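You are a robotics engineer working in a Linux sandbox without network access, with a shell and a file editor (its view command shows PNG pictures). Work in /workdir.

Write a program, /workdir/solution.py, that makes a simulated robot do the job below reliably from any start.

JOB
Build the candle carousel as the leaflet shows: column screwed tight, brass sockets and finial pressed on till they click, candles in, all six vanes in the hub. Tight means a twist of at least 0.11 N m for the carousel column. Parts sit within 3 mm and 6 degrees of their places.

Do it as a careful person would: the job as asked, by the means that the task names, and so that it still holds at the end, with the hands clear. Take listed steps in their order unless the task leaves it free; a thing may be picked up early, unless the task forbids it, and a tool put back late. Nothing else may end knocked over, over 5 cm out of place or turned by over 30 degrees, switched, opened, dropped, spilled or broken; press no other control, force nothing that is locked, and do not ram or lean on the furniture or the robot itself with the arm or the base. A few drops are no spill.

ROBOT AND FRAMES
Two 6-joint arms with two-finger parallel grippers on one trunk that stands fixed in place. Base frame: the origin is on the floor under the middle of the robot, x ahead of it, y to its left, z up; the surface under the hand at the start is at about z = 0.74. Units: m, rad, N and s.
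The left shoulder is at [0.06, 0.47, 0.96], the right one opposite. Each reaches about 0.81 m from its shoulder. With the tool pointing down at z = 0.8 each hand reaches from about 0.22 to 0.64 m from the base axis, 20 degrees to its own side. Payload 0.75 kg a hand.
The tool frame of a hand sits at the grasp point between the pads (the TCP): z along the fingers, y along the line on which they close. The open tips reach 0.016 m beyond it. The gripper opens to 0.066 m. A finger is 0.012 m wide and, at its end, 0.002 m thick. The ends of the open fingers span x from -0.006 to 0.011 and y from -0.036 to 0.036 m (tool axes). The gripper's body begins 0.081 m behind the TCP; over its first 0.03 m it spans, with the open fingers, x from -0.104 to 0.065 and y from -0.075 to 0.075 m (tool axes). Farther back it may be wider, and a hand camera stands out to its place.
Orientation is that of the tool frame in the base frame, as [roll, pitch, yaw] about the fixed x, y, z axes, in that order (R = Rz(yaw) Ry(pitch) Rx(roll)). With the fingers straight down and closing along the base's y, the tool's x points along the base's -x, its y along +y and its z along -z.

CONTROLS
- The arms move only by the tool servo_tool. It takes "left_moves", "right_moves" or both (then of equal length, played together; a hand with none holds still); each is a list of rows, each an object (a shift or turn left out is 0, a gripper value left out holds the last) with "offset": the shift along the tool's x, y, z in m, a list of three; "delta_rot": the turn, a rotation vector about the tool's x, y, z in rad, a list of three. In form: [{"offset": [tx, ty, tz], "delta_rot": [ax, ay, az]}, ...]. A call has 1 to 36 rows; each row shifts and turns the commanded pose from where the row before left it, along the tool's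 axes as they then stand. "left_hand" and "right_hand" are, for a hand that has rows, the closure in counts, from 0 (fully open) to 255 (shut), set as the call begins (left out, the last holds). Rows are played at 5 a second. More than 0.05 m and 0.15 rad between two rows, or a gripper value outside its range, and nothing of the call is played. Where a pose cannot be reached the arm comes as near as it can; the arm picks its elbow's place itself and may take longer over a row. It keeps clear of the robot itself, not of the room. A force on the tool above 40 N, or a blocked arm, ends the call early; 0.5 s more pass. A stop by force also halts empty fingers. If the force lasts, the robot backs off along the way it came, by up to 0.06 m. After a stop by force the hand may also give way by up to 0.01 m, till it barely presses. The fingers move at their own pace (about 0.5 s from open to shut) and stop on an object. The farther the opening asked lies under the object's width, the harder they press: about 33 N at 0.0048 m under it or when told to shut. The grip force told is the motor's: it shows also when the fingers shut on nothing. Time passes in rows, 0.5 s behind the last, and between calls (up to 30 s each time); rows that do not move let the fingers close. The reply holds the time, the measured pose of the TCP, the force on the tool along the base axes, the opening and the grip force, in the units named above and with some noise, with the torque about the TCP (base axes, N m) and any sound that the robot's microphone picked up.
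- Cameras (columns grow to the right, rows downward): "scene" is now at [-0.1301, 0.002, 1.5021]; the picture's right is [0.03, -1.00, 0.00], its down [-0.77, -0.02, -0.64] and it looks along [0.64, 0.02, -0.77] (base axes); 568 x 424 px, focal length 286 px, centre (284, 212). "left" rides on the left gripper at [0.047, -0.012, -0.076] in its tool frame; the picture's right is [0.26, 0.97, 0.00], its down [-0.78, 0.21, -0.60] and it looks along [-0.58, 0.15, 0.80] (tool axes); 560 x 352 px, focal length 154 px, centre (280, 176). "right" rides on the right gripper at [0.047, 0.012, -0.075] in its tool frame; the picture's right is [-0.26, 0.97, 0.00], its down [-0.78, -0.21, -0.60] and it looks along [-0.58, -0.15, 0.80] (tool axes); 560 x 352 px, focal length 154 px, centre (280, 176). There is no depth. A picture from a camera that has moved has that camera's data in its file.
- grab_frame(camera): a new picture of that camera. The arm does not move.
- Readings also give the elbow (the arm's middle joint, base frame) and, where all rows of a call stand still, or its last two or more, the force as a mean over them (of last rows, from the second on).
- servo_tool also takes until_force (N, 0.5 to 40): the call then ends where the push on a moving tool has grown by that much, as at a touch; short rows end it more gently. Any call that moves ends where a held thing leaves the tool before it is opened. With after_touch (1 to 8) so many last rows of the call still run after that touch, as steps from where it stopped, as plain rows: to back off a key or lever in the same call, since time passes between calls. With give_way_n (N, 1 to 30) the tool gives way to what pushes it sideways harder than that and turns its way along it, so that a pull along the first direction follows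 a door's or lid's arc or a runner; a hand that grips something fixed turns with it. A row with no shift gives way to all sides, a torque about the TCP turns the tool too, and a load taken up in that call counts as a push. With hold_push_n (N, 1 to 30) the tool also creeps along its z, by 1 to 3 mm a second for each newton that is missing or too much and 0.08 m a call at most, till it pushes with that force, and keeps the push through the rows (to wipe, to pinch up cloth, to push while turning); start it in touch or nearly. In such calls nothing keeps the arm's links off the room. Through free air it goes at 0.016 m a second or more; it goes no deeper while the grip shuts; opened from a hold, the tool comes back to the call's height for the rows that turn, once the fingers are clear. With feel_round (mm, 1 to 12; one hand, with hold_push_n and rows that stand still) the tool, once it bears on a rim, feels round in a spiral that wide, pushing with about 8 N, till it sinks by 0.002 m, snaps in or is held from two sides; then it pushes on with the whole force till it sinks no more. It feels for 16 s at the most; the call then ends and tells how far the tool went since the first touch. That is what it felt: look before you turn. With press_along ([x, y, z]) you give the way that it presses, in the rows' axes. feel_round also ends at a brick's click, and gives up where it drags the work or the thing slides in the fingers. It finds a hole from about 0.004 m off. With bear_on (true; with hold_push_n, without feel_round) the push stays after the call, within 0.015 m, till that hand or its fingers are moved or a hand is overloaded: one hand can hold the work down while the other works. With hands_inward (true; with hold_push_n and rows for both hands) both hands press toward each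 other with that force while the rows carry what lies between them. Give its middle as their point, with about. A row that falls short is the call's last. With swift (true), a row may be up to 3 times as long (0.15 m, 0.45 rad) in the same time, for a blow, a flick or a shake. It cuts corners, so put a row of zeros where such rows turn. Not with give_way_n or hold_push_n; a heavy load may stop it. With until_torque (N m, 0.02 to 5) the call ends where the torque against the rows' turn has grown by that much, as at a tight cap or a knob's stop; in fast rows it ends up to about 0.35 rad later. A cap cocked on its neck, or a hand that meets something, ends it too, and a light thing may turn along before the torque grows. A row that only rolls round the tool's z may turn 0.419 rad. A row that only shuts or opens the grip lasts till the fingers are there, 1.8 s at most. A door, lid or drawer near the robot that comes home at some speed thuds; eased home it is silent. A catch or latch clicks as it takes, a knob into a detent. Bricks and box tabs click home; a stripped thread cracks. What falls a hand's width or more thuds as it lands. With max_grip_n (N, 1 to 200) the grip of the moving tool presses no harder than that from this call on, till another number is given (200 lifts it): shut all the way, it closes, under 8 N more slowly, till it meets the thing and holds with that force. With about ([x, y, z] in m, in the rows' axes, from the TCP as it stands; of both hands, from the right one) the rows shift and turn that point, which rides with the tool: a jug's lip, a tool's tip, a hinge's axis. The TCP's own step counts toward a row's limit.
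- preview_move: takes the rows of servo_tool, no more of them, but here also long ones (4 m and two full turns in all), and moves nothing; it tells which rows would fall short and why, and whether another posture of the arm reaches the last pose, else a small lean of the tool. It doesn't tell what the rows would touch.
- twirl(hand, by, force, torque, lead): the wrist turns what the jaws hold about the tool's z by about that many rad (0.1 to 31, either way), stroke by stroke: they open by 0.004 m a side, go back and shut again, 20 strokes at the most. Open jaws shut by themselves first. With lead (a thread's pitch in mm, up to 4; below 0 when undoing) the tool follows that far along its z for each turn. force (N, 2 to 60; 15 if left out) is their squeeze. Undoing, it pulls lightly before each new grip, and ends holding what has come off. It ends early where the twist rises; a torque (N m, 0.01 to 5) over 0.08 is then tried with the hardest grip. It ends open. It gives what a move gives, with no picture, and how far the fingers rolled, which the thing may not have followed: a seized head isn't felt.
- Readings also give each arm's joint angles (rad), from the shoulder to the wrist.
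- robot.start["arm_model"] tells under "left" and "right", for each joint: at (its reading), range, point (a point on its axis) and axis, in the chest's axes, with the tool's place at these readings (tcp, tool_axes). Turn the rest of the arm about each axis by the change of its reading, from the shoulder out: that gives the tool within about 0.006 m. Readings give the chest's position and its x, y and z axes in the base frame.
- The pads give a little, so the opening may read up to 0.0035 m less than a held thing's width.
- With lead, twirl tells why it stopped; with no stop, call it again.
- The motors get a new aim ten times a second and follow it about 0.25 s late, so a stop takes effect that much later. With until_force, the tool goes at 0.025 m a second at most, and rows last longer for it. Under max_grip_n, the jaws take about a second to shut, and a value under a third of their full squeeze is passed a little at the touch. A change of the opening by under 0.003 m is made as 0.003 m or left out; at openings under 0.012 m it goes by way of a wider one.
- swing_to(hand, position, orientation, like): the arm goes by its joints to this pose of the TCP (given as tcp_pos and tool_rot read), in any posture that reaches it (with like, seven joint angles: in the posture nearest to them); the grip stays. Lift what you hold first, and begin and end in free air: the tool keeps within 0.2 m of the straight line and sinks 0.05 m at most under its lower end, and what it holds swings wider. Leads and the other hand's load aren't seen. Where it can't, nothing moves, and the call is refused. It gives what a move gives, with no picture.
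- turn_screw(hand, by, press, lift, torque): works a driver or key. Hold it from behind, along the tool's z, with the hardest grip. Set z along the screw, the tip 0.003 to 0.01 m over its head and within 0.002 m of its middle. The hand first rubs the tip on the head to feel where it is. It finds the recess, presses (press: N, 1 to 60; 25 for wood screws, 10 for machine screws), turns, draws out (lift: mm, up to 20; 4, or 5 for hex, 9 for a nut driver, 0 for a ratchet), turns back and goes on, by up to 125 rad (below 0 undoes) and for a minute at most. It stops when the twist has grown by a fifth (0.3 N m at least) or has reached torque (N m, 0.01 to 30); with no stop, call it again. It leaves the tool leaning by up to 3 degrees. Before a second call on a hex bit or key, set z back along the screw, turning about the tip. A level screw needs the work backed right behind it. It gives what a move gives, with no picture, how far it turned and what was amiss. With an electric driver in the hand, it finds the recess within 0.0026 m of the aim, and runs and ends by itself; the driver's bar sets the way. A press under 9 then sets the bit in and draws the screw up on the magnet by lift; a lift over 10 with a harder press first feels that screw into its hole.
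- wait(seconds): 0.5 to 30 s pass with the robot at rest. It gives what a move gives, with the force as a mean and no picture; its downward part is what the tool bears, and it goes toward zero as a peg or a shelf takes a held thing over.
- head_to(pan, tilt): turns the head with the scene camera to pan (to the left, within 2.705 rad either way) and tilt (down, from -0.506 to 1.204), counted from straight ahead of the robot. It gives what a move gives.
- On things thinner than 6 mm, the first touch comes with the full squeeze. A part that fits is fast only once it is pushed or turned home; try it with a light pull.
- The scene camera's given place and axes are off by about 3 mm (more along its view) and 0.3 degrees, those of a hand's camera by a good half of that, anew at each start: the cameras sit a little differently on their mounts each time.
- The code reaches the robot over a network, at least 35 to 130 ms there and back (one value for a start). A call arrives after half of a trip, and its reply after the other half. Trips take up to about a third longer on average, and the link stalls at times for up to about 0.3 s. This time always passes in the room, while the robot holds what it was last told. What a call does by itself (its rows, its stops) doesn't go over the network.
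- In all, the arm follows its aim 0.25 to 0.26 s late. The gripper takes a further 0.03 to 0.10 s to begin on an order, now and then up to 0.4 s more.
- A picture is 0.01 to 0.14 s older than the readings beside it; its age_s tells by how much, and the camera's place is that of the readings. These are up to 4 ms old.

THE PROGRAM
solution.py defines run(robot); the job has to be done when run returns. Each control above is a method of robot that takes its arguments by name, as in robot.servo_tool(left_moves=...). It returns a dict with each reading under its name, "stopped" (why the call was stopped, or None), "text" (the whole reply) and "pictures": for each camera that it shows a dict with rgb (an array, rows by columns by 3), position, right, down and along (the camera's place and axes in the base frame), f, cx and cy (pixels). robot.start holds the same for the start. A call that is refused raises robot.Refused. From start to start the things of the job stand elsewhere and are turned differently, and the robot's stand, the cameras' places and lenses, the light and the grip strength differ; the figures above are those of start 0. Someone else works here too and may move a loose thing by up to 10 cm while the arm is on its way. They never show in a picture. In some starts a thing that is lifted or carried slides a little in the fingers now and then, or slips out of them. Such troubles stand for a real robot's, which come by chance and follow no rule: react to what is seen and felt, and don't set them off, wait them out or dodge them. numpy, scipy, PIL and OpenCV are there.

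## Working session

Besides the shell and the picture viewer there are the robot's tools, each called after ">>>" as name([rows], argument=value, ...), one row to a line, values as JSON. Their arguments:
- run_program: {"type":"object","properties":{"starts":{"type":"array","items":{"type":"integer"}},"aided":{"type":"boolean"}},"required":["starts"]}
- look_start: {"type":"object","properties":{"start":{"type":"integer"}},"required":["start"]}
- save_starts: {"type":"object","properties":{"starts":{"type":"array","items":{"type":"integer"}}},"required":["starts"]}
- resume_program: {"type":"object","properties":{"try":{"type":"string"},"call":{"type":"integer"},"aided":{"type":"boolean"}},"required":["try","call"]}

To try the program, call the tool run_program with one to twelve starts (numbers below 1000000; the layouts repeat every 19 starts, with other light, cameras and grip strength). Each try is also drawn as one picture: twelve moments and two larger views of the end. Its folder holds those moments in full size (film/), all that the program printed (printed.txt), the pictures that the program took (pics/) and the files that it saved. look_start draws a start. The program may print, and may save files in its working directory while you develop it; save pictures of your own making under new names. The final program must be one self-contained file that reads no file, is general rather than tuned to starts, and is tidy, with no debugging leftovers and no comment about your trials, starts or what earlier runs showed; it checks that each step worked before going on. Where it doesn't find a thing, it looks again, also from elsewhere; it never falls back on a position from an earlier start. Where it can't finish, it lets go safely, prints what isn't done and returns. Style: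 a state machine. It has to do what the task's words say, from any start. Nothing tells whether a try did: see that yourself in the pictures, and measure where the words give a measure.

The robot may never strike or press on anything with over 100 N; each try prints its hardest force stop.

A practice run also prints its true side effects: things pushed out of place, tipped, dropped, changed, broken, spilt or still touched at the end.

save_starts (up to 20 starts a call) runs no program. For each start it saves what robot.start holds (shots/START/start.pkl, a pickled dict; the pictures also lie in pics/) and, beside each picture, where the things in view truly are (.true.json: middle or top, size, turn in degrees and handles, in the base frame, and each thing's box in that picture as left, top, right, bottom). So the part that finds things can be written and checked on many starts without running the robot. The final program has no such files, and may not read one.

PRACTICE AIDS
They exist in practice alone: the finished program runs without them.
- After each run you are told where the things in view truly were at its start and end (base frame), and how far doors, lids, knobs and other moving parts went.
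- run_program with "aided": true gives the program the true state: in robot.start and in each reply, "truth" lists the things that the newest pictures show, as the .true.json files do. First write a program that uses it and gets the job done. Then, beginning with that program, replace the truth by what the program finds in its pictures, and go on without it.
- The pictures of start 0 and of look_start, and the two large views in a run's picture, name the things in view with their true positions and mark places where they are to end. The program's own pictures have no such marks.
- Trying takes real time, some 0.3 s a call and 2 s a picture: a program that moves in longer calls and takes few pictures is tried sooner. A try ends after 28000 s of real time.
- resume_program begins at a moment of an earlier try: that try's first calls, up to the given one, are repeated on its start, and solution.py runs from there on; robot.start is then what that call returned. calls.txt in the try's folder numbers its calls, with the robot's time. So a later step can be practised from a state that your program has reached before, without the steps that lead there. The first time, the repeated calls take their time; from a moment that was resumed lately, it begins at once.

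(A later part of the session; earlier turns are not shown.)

```bash
cd /workdir/dev; cat m1_kin.py m2_cal.py m3_shape.py
```

```text
"""Builds the candle carousel: column, sockets, candles, hub, vanes, finial."""
import itertools

import cv2
import numpy as np
from scipy import ndimage
from scipy.spatial import ConvexHull
from scipy.spatial.transform import Rotation

# ---------------------------------------------------------------- geometry

EX, EY, EZ = np.eye(3)
HANDS = ('left', 'right')


def unit(v):
    v = np.asarray(v, float)
    return v / np.maximum(np.linalg.norm(v, axis=-1, keepdims=True), 1e-12)


def norm(v):
    return np.linalg.norm(v, axis=-1)


def wrap(angle, period=2 * np.pi):
    return (angle + period / 2) % period - period / 2


def turn(axis, angle):
    """Homogeneous turn about coordinate axis 0, 1 or 2; the angle may be an array."""
    angle = np.asarray(angle, float)
    T = np.zeros(angle.shape + (4, 4))
    i, j = (axis + 1) % 3, (axis + 2) % 3
    T[..., axis, axis] = T[..., 3, 3] = 1
    T[..., i, i] = T[..., j, j] = np.cos(angle)
    T[..., j, i] = np.sin(angle)
    T[..., i, j] = -np.sin(angle)
    return T


def shift(x, y=None, z=None):
    p = np.asarray(x, float) if y is None else np.stack(np.broadcast_arrays(x, y, z), -1)
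    T = np.zeros(p.shape[:-1] + (4, 4)) + np.eye(4)
    T[..., :3, 3] = p
    return T


def pose(position, rotvec=(0, 0, 0)):
    T = shift(position)
    T[..., :3, :3] = Rotation.from_rotvec(rotvec).as_matrix()
    return T


def rotvec(T):
    return Rotation.from_matrix(T[..., :3, :3]).as_rotvec()


def inv(T):
    out = np.zeros_like(T)
    out[..., :3, :3] = np.swapaxes(T[..., :3, :3], -1, -2)
    out[..., :3, 3] = -np.einsum('...ij,...j->...i', out[..., :3, :3], T[..., :3, 3])
    out[..., 3, 3] = 1
    return out


def apply(T, points):
    """Points (n, 3) or one point under one pose or a stack of poses."""
    points = np.asarray(points, float)
    if points.ndim == 1:
        return T[..., :3, :3] @ points + T[..., :3, 3]
    return points @ np.swapaxes(T[..., :3, :3], -1, -2) + T[..., None, :3, 3]


def turned(T, vector, centre=None):
    """T turned by a base-frame rotation vector about a point (its own origin by default)."""
    centre = T[:3, 3] if centre is None else np.asarray(centre)
    return pose(centre, vector) @ shift(-centre) @ T


def arc(a, b):
    """The least rotation vector that takes direction a to direction b."""
    axis = np.cross(a, b)
    if norm(axis) < 1e-9 and np.dot(a, b) < 0:
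        axis = np.cross(a, EX if abs(a[0]) < 0.9 else EY) * 1e-9
    return unit(axis) * np.arctan2(norm(axis), np.dot(a, b))


def angle_between(a, b):
    return np.arccos(np.clip(np.sum(unit(a) * unit(b), -1), -1, 1))


def blend(A, B, s):
    return pose(A[:3, 3] + s * (B[:3, 3] - A[:3, 3]), s * rotvec(B @ inv(A))) @ shift(-A[:3, 3]) @ A


def hand_pose(position, azimuth=0.0, lean=0.0, roll=0.0):
    """Fingers down, leaning to point toward the azimuth, the camera trailing when roll is 0."""
    return shift(position) @ turn(2, azimuth) @ turn(1, np.pi - np.asarray(lean)) @ turn(2, roll)


# -------------------------------------------------------------- kinematics

class Chain:
    """One arm's links, with the errors of its readings (joint zeros, sag, camera seat)."""

    UPPER = np.array([0.05955, 0.0, 0.3])
    FORE, HAND = 0.3, 0.2
    LOW = np.array([-3.0, -1.75, 0.30, -2.98, -1.78, -2.98])
    HIGH = np.array([3.0, 1.20, 2.95, 2.98, 2.14, 2.98])
    SPREAD = np.array([.03, .03, .03, .08, .05, .05] + [.002] * 3 + [.004] * 3 + [.008] * 3)

    def __init__(self, hand, start):
        self.side = 1 if hand == 'right' else -1
        self.shoulder = np.array(start['chest position']) + start['arm_model'][hand]['point'][1]
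        self.seat = inv(read_pose(start, hand)) @ camera_pose(start['pictures'][hand])
        self.error = np.zeros(len(self.SPREAD))

    def frames(self, q):
        """Elbow, wrist and tool frames for joint angles (..., 6)."""
        q = np.moveaxis(np.asarray(q, float), -1, 0)
        s = self.side
        elbow = shift(self.shoulder) @ turn(2, s * q[0]) @ turn(1, q[1]) @ shift(self.UPPER)
        wrist = elbow @ turn(1, q[2] - np.pi / 2) @ shift(self.FORE, 0, 0) @ turn(0, s * q[3])
        tool = wrist @ turn(1, q[4]) @ turn(0, s * q[5]) @ turn(1, np.pi / 2) @ shift(0, 0, self.HAND)
        return elbow, wrist, tool

    def forward(self, q):
        return self.frames(q)[2]

    def inverse(self, T, flip=1):
        """Joint angles with the wrist bent the way that flip says; NaN out of reach."""
        d = T[..., :3, 3] - self.HAND * T[..., :3, 2] - self.shoulder
        azimuth, upper = np.arctan2(d[..., 1], d[..., 0]), norm(self.UPPER)
        crank = np.arctan2(self.UPPER[0], self.UPPER[2])
        c = (norm(d) ** 2 - upper ** 2 - self.FORE ** 2) / (2 * upper * self.FORE)
        bend = np.arccos(np.where(abs(c) <= 1, c, np.nan))
        lift = np.arctan2(norm(d[..., :2]), d[..., 2]) \
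            - np.arctan2(self.FORE * np.sin(bend), upper + self.FORE * np.cos(bend))
        M = inv(turn(2, azimuth) @ turn(1, lift + bend - np.pi / 2)) @ T @ turn(1, -np.pi / 2)
        pitch = flip * np.arccos(np.clip(M[..., 0, 0], -1, 1))
        twist = np.arctan2(flip * M[..., 1, 0], -flip * M[..., 2, 0])
        N = inv(turn(0, twist) @ turn(1, pitch)) @ M
        roll = np.arctan2(N[..., 2, 1], N[..., 1, 1])
        s = self.side
        return np.stack([s * azimuth, lift - crank, bend + crank, s * twist, pitch, s * roll], -1)

    def inverse_near(self, T, q):
        options = np.stack([self.inverse(T, 1), self.inverse(T, -1)])
        options[..., [3, 5]] = q[[3, 5]] + wrap(options[..., [3, 5]] - q[[3, 5]])
        return options[int(abs(options[1, 3] - q[3]) < abs(options[0, 3] - q[3]))]

    def offsets(self, q, error=None):
        """True joint angles less their readings."""
        e = self.error if error is None else error
        q = np.asarray(q, float)
        fore = np.sin(q[..., 1] + q[..., 2])
        hand = np.sin(q[..., 1] + q[..., 2]) * np.cos(q[..., 4]) \
            + np.cos(q[..., 1] + q[..., 2]) * np.sin(q[..., 4]) * np.cos(q[..., 3])
        out = np.zeros(q.shape) + e[:6]
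        out[..., 1] += e[12] * (np.sin(q[..., 1] + 0.2) + fore - 1.5)
        out[..., 2] += e[13] * (fore + 0.4 * hand - 1.1)
        out[..., 4] += e[14] * hand
        return out

    def correction(self, q, error=None):
        """Takes a pose as it is read at joint readings q to the true one."""
        return self.forward(q + self.offsets(q, error)) @ inv(self.forward(q))

    def true_camera(self, T, q, error=None):
        e = self.error if error is None else error
        return self.correction(q, e) @ T @ pose(e[6:9], e[9:12])

    def allowed(self, q_true, margin=0.0):
        q = q_true - self.offsets(np.nan_to_num(q_true))
        return np.all((q >= self.LOW + margin) & (q <= self.HIGH - margin), -1)


def read_pose(reply, hand):
    return pose(reply[hand + '_tcp_pos'], Rotation.from_euler('xyz', reply[hand + '_tool_rot']).as_rotvec())


def read_joints(reply, hand):
    return np.array(reply[hand + '_joint angles'])[[0, 1, 3, 4, 5, 6]]


def camera_pose(picture):
    axes = np.array([picture['right'], picture['down'], picture['along']]).T
    return pose(picture['position'], Rotation.from_matrix(axes).as_rotvec())


# ------------------------------------------------------------------- views

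class View:
    """A picture with its camera's read pose, and the true pose once that is known."""

    def __init__(self, camera, picture, joints=None, opening=0.0):
        self.camera, self.joints, self.opening = camera, joints, opening
        self.rgb = np.ascontiguousarray(picture['rgb'])
        self.f, self.centre = picture['f'], np.array([picture['cx'], picture['cy']]) - 0.5
        self.read = camera_pose(picture)
        self.T = self.read
        self.near = np.full(self.rgb.shape[:2], np.inf, np.float32)
        self.cache = {}

    @property
    def eye(self):
        return self.T[:3, 3]

    def project(self, points):
        """Pixels and depths of base-frame points (..., 3)."""
        p = (np.asarray(points) - self.eye) @ self.T[:3, :3]
        return p[..., :2] / np.maximum(p[..., 2:], 1e-3) * self.f + self.centre, p[..., 2]

    def rays(self, pixels):
        p = (np.asarray(pixels, float) - self.centre) / self.f
        return np.concatenate([p, np.ones(p.shape[:-1] + (1,))], -1) @ self.T[:3, :3].T

    def on_level(self, pixels, z):
        d = self.rays(pixels)
        return self.eye + d * ((z - self.eye[2]) / np.minimum(d[..., 2], -1e-6))[..., None]

    def sees(self, pixels, depth):
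        h, w = self.near.shape
        u, v = np.rint(np.moveaxis(np.clip(pixels, -9, 9999), -1, 0)).astype(int)
        inside = (depth > 0.015) & (u >= 2) & (u < w - 2) & (v >= 2) & (v < h - 2)
        return inside & (depth < self.near[np.clip(v, 0, h - 1), np.clip(u, 0, w - 1)])


def sample(image, pixels):
    """Bilinear values of a float32 image at pixels (..., 2)."""
    flat = np.clip(pixels, -9, 9999).reshape(-1, 2).astype(np.float32)
    count = len(flat)
    if not count:
        return np.zeros(pixels.shape[:-1] + image.shape[2:], np.float32)
    grid = np.pad(flat, ((0, -count % 256), (0, 0))).reshape(-1, 256, 2)
    out = cv2.remap(image, grid, None, cv2.INTER_LINEAR, borderMode=cv2.BORDER_REPLICATE)
    return out.reshape((-1,) + image.shape[2:])[:count].reshape(pixels.shape[:-1] + image.shape[2:])


# ------------------------------------------------------------- calibration

def features(view):
    grey = cv2.cvtColor(view.rgb, cv2.COLOR_RGB2GRAY)
    grey = cv2.resize(grey, None, fx=1.5, fy=1.5, interpolation=cv2.INTER_CUBIC)
    mask = cv2.erode(np.isinf(view.near).astype(np.uint8), np.ones((9, 9), np.uint8))
    mask = cv2.resize(mask, grey.shape[::-1], interpolation=cv2.INTER_NEAREST)
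    keys, marks = cv2.SIFT_create(1200, contrastThreshold=0.012).detectAndCompute(grey, mask)
    if marks is None:
        return np.zeros((0, 2)), np.zeros((0, 128), np.float32)
    pixels = (np.array([k.pt for k in keys]) + 0.25) / 1.5 - 0.5
    return pixels, np.sqrt(marks / marks.sum(1, keepdims=True))


def feature_tracks(views):
    """Spots seen in several views, as rows of (view, track, u, v)."""
    found = [features(v) for v in views]
    first = np.cumsum([0] + [len(f[0]) for f in found])
    root = np.arange(first[-1])

    def find(k):
        while root[k] != k:
            root[k] = k = root[root[k]]
        return k

    for i, j in itertools.combinations(range(len(views)), 2):
        (pi, mi), (pj, mj) = found[i], found[j]
        if min(len(pi), len(pj)) < 20 or views[i].T[:3, 2] @ views[j].T[:3, 2] < 0.5:
            continue
        score = mi @ mj.T
        best, two = score.argmax(1), np.partition(score, -2, axis=1)[:, -2:]
        a = np.flatnonzero((1 - two[:, 1] < 0.6 * (1 - two[:, 0])) & (score.argmax(0)[best] == np.arange(len(best))))
        b = best[a]
        if len(a) < 12:
            continue
        xi, xj = (pi[a] - views[i].centre) / views[i].f, (pj[b] - views[j].centre) / views[j].f
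        _, good = cv2.findEssentialMat(xi, xj, np.eye(3), cv2.RANSAC, 0.999, 0.006)
        if good is not None and good.sum() >= 10:
            for k in np.flatnonzero(good):
                root[find(first[i] + a[k])] = find(first[j] + b[k])
    groups = {}
    for i, (pixels, _) in enumerate(found):
        for k, pixel in enumerate(pixels):
            groups.setdefault(find(first[i] + k), []).append((i, *pixel))
    tracks = [g for g in groups.values() if len({row[0] for row in g}) >= max(3, 0.9 * len(g))]
    return np.array([(i, n, u, v) for n, g in enumerate(tracks) for i, u, v in g]).reshape(-1, 4)


class Rig:
    """Both arms and the head camera, calibrated against each other on what they see."""

    HEAD_SPREAD = np.array([.003, .003, .005, .005, .005, .005])

    def __init__(self, start):
        self.chain = {hand: Chain(hand, start) for hand in HANDS}
        self.head_error = np.zeros(6)

    def true_camera(self, view, errors=None):
        errors = self.errors() if errors is None else errors
        n = len(Chain.SPREAD)
        if view.camera == 'scene':
            return view.read @ pose(errors[-6:-3], errors[-3:])
        k = HANDS.index(view.camera)
        return self.chain[view.camera].true_camera(view.read, view.joints, errors[k * n:k * n + n])

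    def errors(self):
        return np.concatenate([self.chain[hand].error for hand in HANDS] + [self.head_error])

    def calibrate(self, views):
        """Bundle adjustment of the reading errors. Returns the spots and how many fit per camera."""
        rows = feature_tracks(views)
        cam, spot, pixel = rows[:, 0].astype(int), rows[:, 1].astype(int), rows[:, 2:]
        f = np.array([v.f for v in views])[cam, None]
        slope = (pixel - np.array([v.centre for v in views])[cam]) / f
        spread = np.concatenate([Chain.SPREAD, Chain.SPREAD, self.HEAD_SPREAD])
        errors, count = self.errors(), spot.max() + 1
        weight = np.ones(len(cam))

        def per_spot(values):
            out = np.zeros((count,) + values.shape[1:])
            np.add.at(out, spot, values)
            return out

        for step in range(24):
            T = np.array([self.true_camera(v, errors) for v in views])
            if step % 4 == 0:
                moved = np.array([[self.true_camera(v, errors + 1e-5 * e) for e in np.eye(len(errors))] for v in views])
                d_eye = (moved[..., :3, 3] - T[:, None, :3, 3]) / 1e-5
                d_turn = rotvec((moved @ inv(T)[:, None]).reshape(-1, 4, 4)).reshape(d_eye.shape) / 1e-5
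            R, eye = T[cam, :3, :3], T[cam, :3, 3]
            if step < 12:
                ray = unit(np.einsum('nij,nj->ni', R, np.c_[slope, np.ones(len(cam))]))
                across = (np.eye(3) - ray[:, :, None] * ray[:, None, :]) * weight[:, None, None]
                normal = per_spot(across) + 1e-9 * np.eye(3)
                X = np.linalg.solve(normal, per_spot(across @ eye[..., None]))[..., 0]
                wide = np.linalg.eigvalsh(normal)[:, 0] > 0.004 * per_spot(weight)
            arm = X[spot] - eye
            local = np.einsum('nji,nj->ni', R, arm)
            depth = np.maximum(local[:, 2:], 0.02)
            miss = (local[:, :2] / depth - slope) * f
            scale = max(0.45, 12 * 0.75 ** step)
            weight = (wide[spot] & (local[:, 2] > 0.05)) / (1 + (norm(miss) / scale) ** 2) ** (1 if step < 14 else 1.5) + 1e-9
            J = np.concatenate([np.eye(2) + np.zeros((len(cam), 1, 1)), -(local[:, :2] / depth)[..., None]], 2)
            JX = (J * (f / depth)[..., None]) @ np.swapaxes(R, 1, 2)
            JE = np.cross(JX, arm[:, None]) @ np.swapaxes(d_turn[cam], 1, 2) - JX @ np.swapaxes(d_eye[cam], 1, 2)
            w = (weight / (2 * scale) ** 2)[:, None, None]
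            XT = np.swapaxes(JX, 1, 2) * w
            V = np.linalg.inv(per_spot(XT @ JX) + 10 * np.eye(3))
            W, g = per_spot(XT @ JE), per_spot(XT @ miss[..., None])
            flat, flat_w = JE.reshape(-1, len(errors)), (JE * w).reshape(-1, len(errors))
            H = flat_w.T @ flat - W.reshape(-1, len(errors)).T @ (V @ W).reshape(-1, len(errors)) + np.diag(spread ** -2)
            b = flat_w.T @ miss.ravel() - W.reshape(-1, len(errors)).T @ (V @ g).ravel() + errors / spread ** 2
            change = -np.linalg.solve(H, b)
            errors = errors + change
            X = X - (V @ (g + W @ change[:, None]))[..., 0]
        n = len(Chain.SPREAD)
        self.chain['left'].error, self.chain['right'].error, self.head_error = errors[:n], errors[n:2 * n], errors[2 * n:]
        for view in views:
            view.T = self.true_camera(view)
        fits = (norm(miss) < 0.8) & (weight > 1e-6)
        names = np.array([v.camera for v in views])[cam]
        self.residual = np.median(norm(miss)[weight > 1e-6])
        return X[per_spot(fits * 1.0) >= 3], {c: int(fits[names == c].sum()) for c in HANDS + ('scene',)}


# ------------------------------------------------------------------ shapes

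def ring(radius, z, count=32, centre=(0.0, 0.0), phase=0.0):
    a = phase + 2 * np.pi * np.arange(count) / count
    return np.c_[centre[0] + radius * np.cos(a), centre[1] + radius * np.sin(a), np.full(count, float(z))]


def lathe(*profile, **options):
    """Corners of a convex turned piece, from (radius, z) pairs."""
    return np.vstack([ring(r, z, **options) for r, z in profile])


def box(xs, ys, zs):
    return np.array(list(itertools.product(xs, ys, zs)), float)


def planes_of(corners):
    equations = ConvexHull(corners).equations
    return equations[np.unique(equations.round(5) + 0.0, axis=0, return_index=True)[1]]


def ray_spans(planes, eye, rays):
    """Where the rays eye + t * ray enter and leave a convex piece."""
    room = -(planes[:, :3] @ eye + planes[:, 3])
    rate = rays @ planes[:, :3].T
    t = room / np.where(abs(rate) < 1e-12, 1e-12, rate)
    return np.where(rate < -1e-12, t, -np.inf).max(-1), np.where(rate >= -1e-12, t, np.inf).min(-1)


class Shape:
    """Convex pieces (in mm) and the rims of holes in their faces, sampled along their edges."""

    def __init__(self, pieces, rims=(), spacing=1.5):
        self.pieces = [np.asarray(p) / 1000 for p in pieces]
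        self.planes = [planes_of(p) for p in self.pieces]
        self.corners = np.vstack(self.pieces)
        self.middle = (self.corners.min(0) + self.corners.max(0)) / 2
        self.radius = norm(self.corners - self.middle).max()
        edges = []
        for k, piece in enumerate(self.pieces):
            hull = ConvexHull(piece)
            for i, j in zip(*np.nonzero(hull.neighbors > np.arange(len(hull.neighbors))[:, None])):
                n1, n2 = hull.equations[i, :3], hull.equations[hull.neighbors[i, j], :3]
                if n1 @ n2 < 0.99995:
                    edges.append((*piece[np.delete(hull.simplices[i], j)], n1, n2, k))
        for loop, normal in rims:
            loop = np.asarray(loop) / 1000
            edges += [(a, b, normal, normal, -1) for a, b in zip(loop, np.roll(loop, -1, 0))]
        rows, due = [], 0.5
        for a, b, n1, n2, k in edges:
            due += norm(b - a) * 1000 / spacing
            count, due = int(due), due % 1
            rows += [(*(a + (b - a) * (i + 0.5) / count), *unit(b - a), *n1, *n2, k) for i in range(count)]
        rows = np.array(rows)
        self.points, self.tangents, self.n1, self.n2 = np.split(rows[:, :12], 4, axis=1)
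        self.owner = rows[:, 12].astype(int)
        self.crease = (np.sum(self.n1 * self.n2, 1) < 0.8) | (self.owner < 0)

    def outline(self, eye):
        """Edge samples seen from the eye (shape's frame): indices, outward ways, outer or not."""
        sight = eye - self.points
        front1, front2 = np.sum(self.n1 * sight, 1) > 0, np.sum(self.n2 * sight, 1) > 0
        index = np.flatnonzero((front1 != front2) | (self.crease & front1))
        outer = (front1 != front2)[index]
        out = unit(np.cross(self.tangents[index], sight[index]))
        out *= np.where(np.sum(out * (self.n1 + self.n2)[index], 1) < 0, -1, 1)[:, None]
        rays = self.points[index] + 1e-4 * out - eye
        slack = 4e-4 / norm(rays)
        seen = np.ones(len(index), bool)
        for k, planes in enumerate(self.planes):
            enter, leave = ray_spans(planes, eye, rays)
            hit = (enter < leave) & (leave > 0) & (self.owner[index] != k)
            seen &= ~(hit & (enter < 1 - slack))
            outer &= ~hit
        return index[seen], out[seen], outer[seen]

    def hides(self, T, eye, points):
        """Which base-frame points this shape at T hides from the eye."""
        back = inv(T)
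        eye = apply(back, eye)
        rays = apply(back, points) - eye
        along = np.clip((rays @ (self.middle - eye)) / np.sum(rays * rays, -1), 0, 1)
        near = np.flatnonzero(norm(eye + rays * along[:, None] - self.middle) < self.radius)
        hidden = np.zeros(len(rays), bool)
        for planes in self.planes if len(near) else ():
            enter, leave = ray_spans(planes, eye, rays[near])
            hidden[near] |= (enter < leave) & (leave > 0) & (enter < 1 - 6e-4 / norm(rays[near]))
        return hidden

    def depth_outside(self, points):
        """About how far points (shape's frame) lie outside it; below zero inside."""
        return np.min([(points @ p[:, :3].T + p[:, 3]).max(-1) for p in self.planes], 0)


# ------------------------------------------------------------ edge fitting

COLOUR_AXES = np.array([[0.3, 0.4, 0.3], [1.3, -1.3, 0.0], [0.6, 0.6, -1.2]], np.float32)


def smoothed(view, blur):
    if blur not in view.cache:
        view.cache[blur] = cv2.GaussianBlur(view.rgb.astype(np.float32) @ COLOUR_AXES.T, (0, 0), blur)
    return view.cache[blur]


def seen_edges(shape, T, view, others=(), most=160):
    """The shape's visible edge samples: places, pixels, pixel normals, weights and outer flags."""
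    index, out, outer = shape.outline(apply(inv(T), view.eye))
    keep = np.unique(np.linspace(0, len(index) - 1, min(most, len(index))).astype(int))
    index, out, outer = index[keep], out[keep], outer[keep]
    X = apply(T, shape.points[index])
    pixel, depth = view.project(X)
    along = view.project(X + 1e-4 * shape.tangents[index] @ T[:3, :3].T)[0] - pixel
    normal = unit(along[:, ::-1] * [1, -1])
    outward = view.project(X + 1e-4 * out @ T[:3, :3].T)[0] - pixel
    normal *= np.where(np.sum(normal * outward, 1) < 0, -1, 1)[:, None]
    good = view.sees(pixel, depth)
    for other, where in others:
        good &= ~other.hides(where, view.eye, X)
    weight = np.minimum(1, norm(along) * depth / (1e-4 * view.f)) * np.where(outer | (shape.owner[index] < 0), 1, 0.4)
    return X[good], pixel[good], normal[good], weight[good], outer[good]


def edge_strength(before, after):
    """Colour step between two samples, for the brightness there."""
    return norm(after - before) / (25 + 0.25 * (before[..., 0] + after[..., 0]))


def nearest_edges(view, pixel, normal, reach):
    """For each sample, the offset along its normal to the likeliest edge, and that edge's worth."""
    steps = np.arange(-np.ceil(2 * reach) - 3, np.ceil(2 * reach) + 3.5) / 2
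    side = normal[:, None, ::-1] * [0.7, -0.7]
    line = pixel[:, None] + steps[:, None] * normal[:, None]
    image = smoothed(view, 0.6)
    profile = (sample(image, line + side) + sample(image, line - side)) / 2
    slope = norm(profile[:, 3:] - profile[:, :-3])
    strength = edge_strength(profile[:, :-3], profile[:, 3:])[:, 1:-1]
    left, middle, right = slope[:, :-2], slope[:, 1:-1], slope[:, 2:]
    offset = steps[2:-3] + 0.25 + 0.25 * (left - right) / np.minimum(left - 2 * middle + right, -1e-6)
    worth = np.where((middle >= left) & (middle > right), strength ** 2 / (strength ** 2 + 0.22 ** 2), 0)
    best = np.arange(len(pixel)), (worth * np.exp(-(offset / reach) ** 2)).argmax(1)
    return np.clip(offset[best], -reach, reach), worth[best]


class Fit:
    """A pose with how well the pictures bear it out (0 to 1) and how much of it was seen."""

    def __init__(self, T, score, seen, information):
        self.T, self.score, self.seen, self.information = T, score, seen, information


def refine(shape, T, views, others=(), reach=(4, 3, 2, 1.5, 1.2), spread=(0.01, 0.2), stiffness=None):
    """Pull the shape's edges onto the pictures' edges. Poses move about the shape's middle;
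    `stiffness` (6 x 6, base frame) or `spread` (m, rad) holds them to the first guess."""
    first = T
    if stiffness is None:
        stiffness = np.diag(np.repeat(spread, 3) ** -2.0)
    for step, width in enumerate(tuple(reach) + (reach[-1],)):
        centre = apply(T, shape.middle)
        H, b, hit, total = np.zeros((6, 6)), np.zeros(6), 0.0, 1e-6
        for view in views:
            X, pixel, normal, weight, _ = seen_edges(shape, T, view, others)
            if len(X) < 4:
                continue
            offset, worth = nearest_edges(view, pixel, normal, width)
            depth = (X - view.eye) @ view.T[:3, 2]
            slope = (pixel - view.centre) / view.f
            push = (np.c_[normal, -np.sum(normal * slope, 1)] * (view.f / depth)[:, None]) @ view.T[:3, :3].T
            J = np.c_[push, np.cross(X - centre, push)]
            dense = min(1.0, np.ptp(pixel, axis=0).sum() * 2.0 / len(X))
            w = dense * weight * worth / (1 + (offset / (0.45 * width)) ** 2) / (0.8 * width) ** 2
            H += (J.T * w) @ J
            b += J.T @ (w * offset)
            hit += dense * np.sum(weight * worth * np.exp(-(offset / 0.9) ** 2))
            total += dense * weight.sum()
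        if step == len(reach):
            return Fit(T, hit / total, total, H)
        away = np.r_[centre - apply(first, shape.middle), rotvec(T @ inv(first))]
        move = np.linalg.solve(H + stiffness, b - stiffness @ away)
        T = shift(move[:3]) @ turned(T, move[3:], centre)
```

```bash
cd /workdir/dev; cat m4_world.py m5_parts.py m6_arm.py dv.py
```

```text
# --------------------------------------------------------------- clearance

class Field:
    """Signed distance to a set of convex pieces (m), tabulated out to a reach."""

    def __init__(self, pieces, step, reach):
        corners = np.vstack(pieces)
        self.low, self.step = corners.min(0) - reach, step
        solid = np.zeros(np.ceil((np.ptp(corners, axis=0) + 2 * reach) / step).astype(int) + 1, bool)
        for piece in pieces:
            block = tuple(slice(int(a), int(b) + 2) for a, b in zip(*(np.array([piece.min(0), piece.max(0)]) - self.low) / step))
            cells = np.moveaxis(np.mgrid[block], 0, -1) * step + self.low
            inside = np.ones(cells.shape[:-1], bool)
            for plane in planes_of(piece):
                inside &= cells @ plane[:3] + plane[3] < 0.45 * step
            solid[block] |= inside
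        table = ndimage.distance_transform_edt(~solid) - np.maximum(ndimage.distance_transform_edt(solid) - 1, 0)
        self.table = np.minimum(table * step, reach).astype(np.float32)

    def __call__(self, points):
        index = [np.clip(((points[..., k] - self.low[k]) / self.step + 0.5).astype(np.int32), 0, n - 1)
                 for k, n in enumerate(self.table.shape)]
        return self.table[tuple(index)]


def skin(pieces, spacing):
    """Points spread over the surfaces of convex pieces."""
    points = []
    for piece in pieces:
        for a, b, c in piece[ConvexHull(piece).simplices]:
            n = int(max(norm(b - a), norm(c - a), norm(c - b)) / spacing * 1.5) + 1
            i, j = np.nonzero(np.add.outer(np.arange(n + 1), np.arange(n + 1)) <= n)
            points.append(a + np.outer(i / n, b - a) + np.outer(j / n, c - a))
    points = np.vstack(list(pieces) + points)
    return points[np.unique(np.rint(points / spacing), axis=0, return_index=True)[1]]


def slabs(*layers):
    return np.vstack([box(xs, ys, (z,)) for z, xs, ys in layers])


class Gripper:
    """The hand's bulk in its tool frame; a finger is given from its tip's inner face outward."""

    TIP = np.array([0.003, 0.0, 0.016])
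    WIDEST = 0.066
    FINGER = slabs((16, (-1.2, 7.2), (0, 1.8)), (-50, (-21, 27), (7, 10)), (-33, (-14, 17), (28,)),
                   (-44, (-14, 17), (35,)), (-78, (-16, 20), (9, 30))) / 1000
    BODY = [p / 1000 for p in (
        box((-20, 32), (-77, 77), (-102, -77)),
        slabs((-72, (46, 58), (-24, 24)), (-82, (30, 66), (-24, 24)), (-94, (30, 58), (-24, 24))),
        slabs((-94, (-102, -92), (-25, 25)), (-120, (-113, -40), (-25, 25)), (-140, (-80, -40), (-25, 25))),
        box((-42, 20), (-27, 27), (-135, -86)), lathe((43, -135), (43, -225), count=12))]
    FOREARM = 0.04

    def __init__(self):
        self.finger, self.body = Field([self.FINGER], 0.001, 0.03), Field(self.BODY, 0.003, 0.04)
        self.finger_planes = planes_of(self.FINGER)
        self.bulk = np.vstack(self.BODY)

    def fingers(self, opening):
        return [(self.FINGER + [0, opening / 2, 0]) * [1, side, 1] for side in (-1, 1)]

    def finger_gap(self, local, opening):
        return self.finger(np.stack([local[..., 0], abs(local[..., 1]) - opening / 2, local[..., 2]], -1))

    def finger_depths(self, view, seat):
        """For each pixel of a hand camera, the depth at which a finger hides what lies beyond."""
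        height, width = view.rgb.shape[:2]
        pixels = np.stack(np.meshgrid(np.arange(0.5, width, 2), np.arange(0.5, height, 2)), -1)
        rays = np.dstack([(pixels - view.centre) / view.f, np.ones(pixels.shape[:2])]) @ seat[:3, :3].T
        depth = np.full(pixels.shape[:2], np.inf, np.float32)
        for side in (-1, 1):
            mirror = np.array([1, side, 1])
            enter, leave = ray_spans(self.finger_planes, seat[:3, 3] * mirror - [0, view.opening / 2, 0], rays * mirror)
            depth = np.where((enter < leave) & (leave > 0), np.minimum(depth, enter), depth)
        depth[-12:] = 0
        return cv2.resize(ndimage.minimum_filter(depth, 3).astype(np.float32), (width, height), interpolation=cv2.INTER_NEAREST)

# ------------------------------------------------------------------- parts

def vane_blade():
    outline = [(36.3, 7.6), (92.5, 18.7), (99.3, 15.85), (103.7, 9.35)]
    flat = np.array([(x, side * y, z) for x, y in outline for side in (-1, 1) for z in (-1.45, 1.45)])
    return apply(shift(0, 0, 5.9) @ turn(0, np.radians(28.5)), flat)


PIN_PLACES = [pose((0.062 * np.cos(a), 0.062 * np.sin(a), 0.018)) for a in np.pi / 4 + np.arange(4) * np.pi / 2]
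VANE_PLACES = [turn(2, a) @ shift(0.01635, 0, 0.02) for a in np.arange(6) * np.pi / 3]
SQUARE = np.array([[1, 1, 0], [-1, 1, 0], [-1, -1, 0], [1, -1, 0]])

SHAPES = {
    'foot': Shape([lathe((85, 0), (85, 13.6), (80.8, 18), count=72), lathe((3.9, 18), (3.9, 28.5), (2.8, 29.7), count=12)]
                  + [lathe((2.8, 18), (3.0, 23), (2.0, 24.2), count=12, centre=1000 * T[:2, 3]) for T in PIN_PLACES]),
    'column': Shape([lathe((15, 0), (15, 14), (11, 20)), lathe((11, 20), (11, 95)), lathe((11, 95), (13.7, 102), (9, 110)),
                     lathe((9, 110), (9, 138)), lathe((8, 138), (8, 140)), lathe((2.25, 140), (2.25, 180.3), count=12)],
                    [(ring(4, 0, 16), -EZ)], 2.0),
    'socket': Shape([lathe((9, 0), (9, 8)), lathe((9, 7), (15, 9.3), (15, 10.3)), lathe((9.85, 10.3), (9.85, 24.9))],
                    [(ring(6.8, 24.9), EZ), (ring(3.1, 0, 16), -EZ)], 1.0),
    'candle': Shape([lathe((6.5, 0), (6.5, 61), (1.8, 71), count=24), lathe((0.9, 71), (0.9, 79), count=6)]),
    'hub': Shape([lathe((27.55, 0), (27.55, 20), count=6, phase=np.pi / 6)],
                 [(apply(T, SQUARE * 0.0039) * 1000, EZ) for T in VANE_PLACES] + [(ring(2.2, 20, 16), EZ)], 1.2),
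    'vane': Shape([box((-4.4, 39.7), (-4.9, 4.9), (0, 11.5)), box((-4, 4), (-4, 4), (-13, 0)), vane_blade()]),
    'finial': Shape([lathe((7.6, 0), (7.6, 15.3), (6.15, 19), (2.35, 24), (0.4, 26))], [(ring(3.2, 0, 16), -EZ)], 1.0),
}

# -------------------------------------------------------------------- arms

class Arm:
    """Moves one arm in true joint angles, allowing for reading errors and the joints' play."""

    STIFFNESS = np.array([43.0, 265.0, 227.0, 60.0, 60.0, 10.0])
    SCATTER = np.array([0.7, 3.0, 4.0, 2.0, 2.5, 2.0]) / 1000
    JOINT_SETS = np.array(list(itertools.product((0, 1), repeat=6)))

    def __init__(self, robot, hand, rig, gripper):
        self.robot, self.hand, self.rig, self.gripper = robot, hand, rig, gripper
        self.chain = rig.chain[hand]
        self.play = np.array([[-3, -32, -9, -7, -9, -7], [3, -4, 4, 7, 5, 7]]) / 1000
        self.heading, self.lag = np.zeros(6), np.zeros(6)
        self.depths = {}
        self.note(robot.start)
        self.aim, self.goal = read_pose(robot.start, hand), self.q

    def note(self, reply):
        self.reply = reply
        self.readings = read_joints(reply, self.hand)
        self.opening = reply[self.hand + '_gripper_width']
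        self.force = np.array(reply.get(self.hand + '_mean force', reply[self.hand + '_ft_force']))
        return reply

    @property
    def T(self):
        return self.chain.correction(self.readings) @ read_pose(self.reply, self.hand)

    @property
    def q(self):
        rough = self.readings + self.chain.offsets(self.readings)
        fine = self.chain.inverse_near(self.T, rough)
        return fine if np.all(abs(fine - rough) < 0.01) else rough

    @property
    def seat(self):
        return self.chain.seat @ pose(self.chain.error[6:9], self.chain.error[9:12])

    def look(self):
        picture = self.robot.grab_frame(camera=self.hand)['pictures'][self.hand]
        view = View(self.hand, picture, self.readings, round(self.opening / 5e-4) * 5e-4)
        view.T = self.rig.true_camera(view)
        if view.opening not in self.depths:
            self.depths[view.opening] = self.gripper.finger_depths(view, self.seat)
        view.near = self.depths[view.opening]
        return view

    def rows(self, aims):
        """Rows that take the commanded pose through these true joint angles."""
        rows = []
        for T in self.chain.forward(aims - self.chain.offsets(aims)):
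            start = self.aim
            count = int(max(norm(T[:3, 3] - start[:3, 3]) / 0.048, norm(rotvec(T @ inv(start))) / 0.147)) + 1
            for k in range(count):
                step = inv(self.aim) @ blend(start, T, (k + 1) / count)
                offset, spin = step[:3, 3].round(4), rotvec(step).round(3)
                self.aim = self.aim @ pose(offset, spin)
                rows.append({'offset': offset.tolist(), 'delta_rot': spin.tolist()})
        return rows

    def send(self, rows, opening=None, **options):
        if opening is not None:
            options[self.hand + '_hand'] = int(np.clip(np.interp(opening, [0, 0.0015, 0.066], [255, 252, 0]), 0, 255))
        for first in range(0, len(rows), 36):
            self.note(self.robot.servo_tool(**{self.hand + '_moves': rows[first:first + 36]}, **options))
            if self.reply['stopped']:
                self.aim, self.goal = read_pose(self.reply, self.hand), self.q
                break
        return self.reply

    def rest(self, count=1, **options):
        return self.send([{'offset': [0, 0, 0]}] * count, **options)

    def follow(self, path, trim=0.0, rest=0, **options):
        """Run along true joint angles through free air, leading each joint by its play."""
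        aims, run = [], np.zeros(6)
        for q in path:
            step = q - self.goal
            heading = np.where(abs(step) > 0.0015, np.sign(step), self.heading)
            run = np.where(heading == self.heading, run, 0) + abs(step)
            self.heading, self.goal = heading, q
            self.lag = self.play.mean(0) + 0.45 * heading * np.ptp(self.play, axis=0) + trim
            aims.append(q + self.lag)
        reply = self.send(self.rows(np.array(aims)) + [{'offset': [0, 0, 0]}] * rest, **options)
        lag = aims[-1] - self.q
        if not reply['stopped'] and np.all(abs(lag) < 0.08) and not np.any(trim):
            for j in np.flatnonzero(run > 0.06):
                edge = int(self.heading[j] > 0)
                self.play[edge, j] += 0.4 * (lag[j] - self.play[edge, j])
        return reply

    def line(self, A, B, step=0.02):
        """True joint angles along the straight way between two poses."""
        count = int(max(norm(B[:3, 3] - A[:3, 3]) / step, norm(rotvec(B @ inv(A))) / 0.12)) + 1
        return self.chain.inverse(np.array([blend(A, B, (k + 1) / count) for k in range(count)]))

    def sweep(self, a, b):
        """True joint angles along the straight way between two postures."""
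        fine = a + np.linspace(0, 1, 41)[:, None] * (b - a)
        T = self.chain.forward(fine)
        cost = np.maximum(norm(np.diff(T[:, :3, 3], axis=0)) / 0.04, norm(rotvec(T[1:] @ inv(T[:-1]))) / 0.135)
        cost = np.r_[0, np.cumsum(np.maximum(cost, abs(b - a).max() / 40 / 0.16) + 1e-9)]
        count = int(cost[-1]) + 1
        return a + np.interp(np.arange(1, count + 1) / count * cost[-1], cost, np.linspace(0, 1, 41))[:, None] * (b - a)

    def glide(self, T, step=0.02, **options):
        return self.follow(self.line(self.chain.forward(self.goal), T, step), **options)

    def arrive(self, start, T, within=0.0008, point=Gripper.TIP, tries=4):
        """Come from a start pose to T the same way each time, trimming the aim until a point
        of the tool frame stands on its mark. Returns by how much it misses."""
        first, last = self.chain.inverse(np.array([start, T]))
        lead_in = np.where(abs(last - first) < 0.01, last - np.where(last < first, -0.01, 0.01) - first, 0)
        path = np.vstack([first, self.line(start, T, 0.012)])
        path += np.outer(np.linspace(1, 0, len(path)) ** 0.5, lead_in)
        trim = np.full(6, 1e-9)
        for attempt in range(tries):
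            self.follow(np.vstack([self.line(self.chain.forward(self.goal), self.chain.forward(path[0])), path]), trim, 1)
            miss = apply(self.T, point) - apply(T, point)
            if self.reply['stopped'] or max(norm(miss[:2]), abs(miss[2]) / 2) < within:
                break
            trim = trim + (last - self.q) * (0.8 if attempt else 1)
        self.lag = self.lag + last - self.q
        return miss

    def rates(self, point):
        """How a point of the tool frame moves and turns with each joint (6 x 6)."""
        T, moved = self.chain.forward(self.q), self.chain.forward(self.q + 1e-6 * np.eye(6))
        return np.c_[apply(moved, point) - apply(T, point), rotvec(moved @ inv(T))].T / 1e-6

    def nudge(self, change, load=0.0, rest=2):
        """Change some joints a little; the others get aims in the middle of their play, which holds them."""
        before, heading = self.q, np.sign(change)
        self.lag = self.play.mean(0) + 0.5 * heading * np.ptp(self.play, axis=0)
        aim = before + change + self.lag + load
        self.send(self.rows(aim[None]) + [{'offset': [0, 0, 0]}] * rest)
        self.goal, self.heading = self.q, heading
        return self.q - before

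    def settle(self, T, point=Gripper.TIP, within=(0.0004, 0.0012, 0.015), tries=10):
        """Bring a point of the tool frame onto its mark at T, within (across, up, turn)."""
        weight = 1 / np.repeat(within, (2, 1, 3))
        for attempt in range(tries + 1):
            miss = np.r_[apply(T, point) - apply(self.T, point), rotvec(T @ inv(self.T))] * weight
            if max(norm(miss[:2]), abs(miss[2]), norm(miss[3:])) < 1 or attempt == tries:
                break
            J = self.rates(point) * weight[:, None] * self.SCATTER
            options = J * self.JOINT_SETS[:, None]
            across = np.swapaxes(options, 1, 2)
            changes = np.linalg.solve(across @ options + 0.003 * np.eye(6), (across @ miss)[..., None])[..., 0]
            cost = norm(changes @ J.T - miss) ** 2 + 0.003 * norm(changes) ** 2 + 0.3 * self.JOINT_SETS @ np.sum(J * J, 0)
            change = (changes * self.JOINT_SETS)[1 + cost[1:].argmin()] * self.SCATTER
            short = change - self.nudge(change)
            for j in np.flatnonzero(change):
                self.play[int(change[j] > 0), j] += 0.4 * np.clip(short[j], -3 * self.SCATTER[j], 3 * self.SCATTER[j])
        self.tries = attempt
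        return miss / weight

    def bear(self, T, force=(0, 0, 0), point=Gripper.TIP, steps=2, rest=1, **options):
        """Go on to T with the lag that the joints now have, bearing on a point with a force."""
        q = self.chain.inverse(T)
        rates = (apply(self.chain.forward(q + 1e-5 * np.eye(6)), point) - apply(T, point)) / 1e-5
        before = self.chain.inverse_near(self.aim, self.readings)
        before = before + self.chain.offsets(before)
        aim = q + self.lag + rates @ np.asarray(force, float) / self.STIFFNESS
        self.goal = q
        aims = before + np.linspace(0, 1, steps + 1)[1:, None] * (aim - before)
        return self.send(self.rows(aims) + [{'offset': [0, 0, 0]}] * rest, **options)

    def resync(self):
        """Make the commanded pose known again, after calls that have shifted it by themselves."""
        q = self.q + self.play.mean(0)
        q = q - self.chain.offsets(q)
        self.aim, self.goal = self.chain.forward(q), self.q
        self.note(self.robot.swing_to(hand=self.hand, position=self.aim[:3, 3].tolist(), like=np.insert(q, 2, 0).tolist(),
                                      orientation=Rotation.from_matrix(self.aim[:3, :3]).as_euler('xyz').tolist()))
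"""dev helpers"""
import sys; sys.path.insert(0,'/workdir/dev')
from lib import *
import lib, pickle, time, os, json
from sheet import sheet
from rp import calls
exec(open('/workdir/dev/rec.py').read())
class State: pass
class Replay:
    class Refused(Exception): pass
    def __init__(s,run): s.C=calls(run); s.start=s.C[0][2]; s.n=0
    def __getattr__(s,name):
        def call(**k):
            s.n+=1; n,kk,r=s.C[s.n]; assert n==name,(n,name); return r
        return call
def save(S,path='state.pkl'):
    keep=[(a.robot,a.gripper,a.depths) for a in S.arms.values()]
    S.n=S.arms['left'].robot.n
    for a in S.arms.values(): a.robot=a.gripper=None; a.depths={}
    for v in S.V: v.cache={}
    pickle.dump(S,open(path,'wb')); print('saved',path,'at call',S.n)
    for a,k in zip(S.arms.values(),keep): a.robot,a.gripper,a.depths=k
def load(robot,path):
    S=pickle.load(open(path if path[0]=='/' else '/workdir/runs/'+path,'rb')); g=Gripper()
    if robot is not None: robot=Recorder(robot,S.n)
    for a in S.arms.values(): a.robot,a.gripper=robot,g
    return robot,S
def draw(view,items,scale=3,centre=None,size=60):
    """overlay of (shape,T) on a crop"""
    c=view.project(apply(items[0][1],items[0][0].middle) if centre is None else centre)[0]
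    M=np.array([[scale,0,scale*(size-c[0])],[0,scale,scale*(size-c[1])]],float)
    im=cv2.warpAffine(view.rgb,M,(int(2*size*scale),)*2,flags=cv2.INTER_CUBIC)
    for k,(sh,T) in enumerate(items):
        X,px,*_=seen_edges(sh,T,view,[o for j,o in enumerate(items) if j!=k],most=300)
        for p in px@M[:,:2].T+M[:,2]: cv2.circle(im,tuple(np.rint(p*16).astype(int)),10,[(0,255,255),(255,0,255),(0,255,0),(80,80,255)][k%4],-1,cv2.LINE_AA,4)
    return im
def ypr(T): return deg(Rotation.from_matrix(T[:3,:3]).as_euler('ZYX'))
def show(T): return f'{mm(T[:3,3])} ypr{ypr(T)}'
def truth(run,n=0):
    return json.load(open(f'/workdir/shots/{run}/pics/000_scene.true.json'))['things']
def travel(arm,T,height=0.93,**k):
    cur=arm.chain.forward(arm.goal); up=cur.copy(); up[2,3]=max(cur[2,3],height); over=T.copy(); over[2,3]=max(T[2,3],height)
    path=np.vstack([arm.line(cur,up),arm.sweep(arm.chain.inverse(up),arm.chain.inverse(over)),arm.line(over,T)])
    assert np.all(arm.chain.allowed(path)),path
    return arm.follow(path,**k)
def azimuth(arm,p): d=np.asarray(p)-arm.chain.shoulder; return np.arctan2(d[1],d[0])
PAD=np.array([0.003,0,0.012])
FLAT=np.diag([.01**-2,.01**-2,.002**-2,.01**-2,.01**-2,.1**-2])
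def pick(S,arm,name,T,G,width,squeeze=None,back=0.03,tag=''):
    """T part pose, G grasp pose in the part's frame"""
    sh=SHAPES[name]; W=T@G
    travel(arm,W@shift(0,0,-0.06),rest=2,opening=min(0.066,width+0.03)); v1=arm.look()
    arm.glide(W@shift(0,0,-0.03),rest=2); v2=arm.look()
    f=refine(sh,T,[v1,v2]+[v for v in S.V if v.camera==arm.hand],stiffness=FLAT if name in('socket','candle','hub') else None); print('refit',show(f.T),f.score); T2=f.T
    if name in('socket','candle'): T2=shift(T2[:3,3]-T[:3,3])@T
    W=T2@G
    print('miss',mm(arm.arrive(W@shift(0,0,-back),W,0.001)))
    v3=arm.look()
    arm.rest(5,opening=0,**({'max_grip_n':squeeze} if squeeze else {})); print('width',arm.opening,arm.reply[arm.hand+'_grip_force'])
    H=inv(arm.T)@T2
    arm.glide(shift(0,0,0.04)@W,rest=2); v4=arm.look()
    f=refine(sh,arm.T@H,[v4],spread=(0.002,0.05)); print('held',show(H),'->',show(inv(arm.T)@f.T),f.score)
    ims=[draw(v1,[(sh,T2)]),draw(v2,[(sh,T2)]),draw(v3,[(sh,T2)]),draw(v4,[(sh,f.T)])]
    sheet(ims,4,f'pick{tag}.png')
    return H,inv(arm.T)@f.T
def status(arm,H,goal,tag=''):
    P=arm.T@H; print(tag,'n',arm.robot.n,'off',mm(P[:3,3]-goal[:3,3]),'tilt',deg(rotvec(P@inv(goal))),'F',arm.force,'w',arm.opening)
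def raised(arm,T,height):
    for inward in (0,.01,.02,.04,.06,.1):
        U=T.copy(); dz=max(0,height-T[2,3]); U[2,3]+=dz; U[:2,3]+=unit((arm.chain.shoulder-T[:3,3])[:2])*inward
        q=arm.chain.inverse(U)
        if arm.chain.allowed(q) and q[2]>0.45: return U
    return T
def travel(arm,T,height=0.93,**k):
    cur=arm.chain.forward(arm.goal); up=raised(arm,cur,height); over=raised(arm,T,height)
    path=np.vstack([arm.line(cur,up),arm.sweep(arm.chain.inverse(up),arm.chain.inverse(over)),arm.line(over,T)])
    assert np.all(arm.chain.allowed(path)),path
    return arm.follow(path,**k)
class Fake:
    """kinematics only"""
    class Refused(Exception): pass
        S=pickle.load(open('/workdir/runs/'+path,'rb')); s.arms=S.arms; s.pic=calls('010_start6')[0][2]['pictures']
        s.start=dict(S.arms['left'].reply); s.r={}; s.T={}
        for h,a in S.arms.items(): s.r.update({k:v for k,v in a.reply.items() if k.startswith(h)}); s.T[h]=a.aim
        s.r.update(t=0,text='',stopped=None,pictures={})
    def put(s,h):
        c=s.arms[h].chain; q=c.inverse(s.T[h]); assert np.all(np.isfinite(q)) and np.all(q>c.LOW-.06) and np.all(q<c.HIGH+.06),q
        s.r.update({h+'_tcp_pos':s.T[h][:3,3].tolist(),h+'_tool_rot':Rotation.from_matrix(s.T[h][:3,:3]).as_euler('xyz').tolist(),h+'_joint angles':np.insert(q,2,0).tolist()})
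    def servo_tool(s,**k):
        for h in HANDS:
            for row in k.get(h+'_moves',[]): s.T[h]=s.T[h]@pose(row.get('offset',[0,0,0]),row.get('delta_rot',[0,0,0])); s.put(h)
        return dict(s.r)
    def swing_to(s,hand,position,orientation,like=None):
        s.T[hand]=pose(position,Rotation.from_euler('xyz',orientation).as_rotvec()); s.put(hand); return dict(s.r)
    def grab_frame(s,camera):
        p=dict(s.pic[camera]); p['rgb']=p['rgb']*0
        if camera!='scene':
            C=s.T[camera]@s.arms[camera].chain.seat; p.update(position=C[:3,3],right=C[:3,0],down=C[:3,1],along=C[:3,2])
        return {'pictures':{camera:p}}
    def __getattr__(s,name): return lambda **k: dict(s.r)
def where(r,*names):
    for t in r.get('truth',[]) or []:
        if any(n in t['name'] for n in names): print('   truth',t['name'],t['centre'],'yaw',t['yaw'],'tilt',t['tilt'])
def peck(arm,W,p,touch,off=(0,0),tag=''):
    """W: seated tool pose; p: part's mouth in the tool frame; returns height reached"""
    U=shift(off[0],off[1],touch)@W; mark=apply(W,p)
    def at(): return apply(arm.T,p)-mark
    way=arm.rates(p)[:3,1]; way=way/way[2]
    if at()[2]<touch+.001: d=np.zeros(6); d[1]=(touch+.003-at()[2])/arm.rates(p)[2,1]; arm.nudge(d)
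    arm.settle(shift(way*.0025)@U,p,(0.0004,0.0012,0.015)); o=[at()]; n=arm.tries
    for k in range(2):
        d=np.zeros(6); d[1]=(touch-.002-.001*k-at()[2])/arm.rates(p)[2,1]; arm.nudge(d); o.append(at())
    print(tag,'aim',mm(off),'n',n,*[mm(x) for x in o],'F',arm.force)
    return o[-1][2]
```

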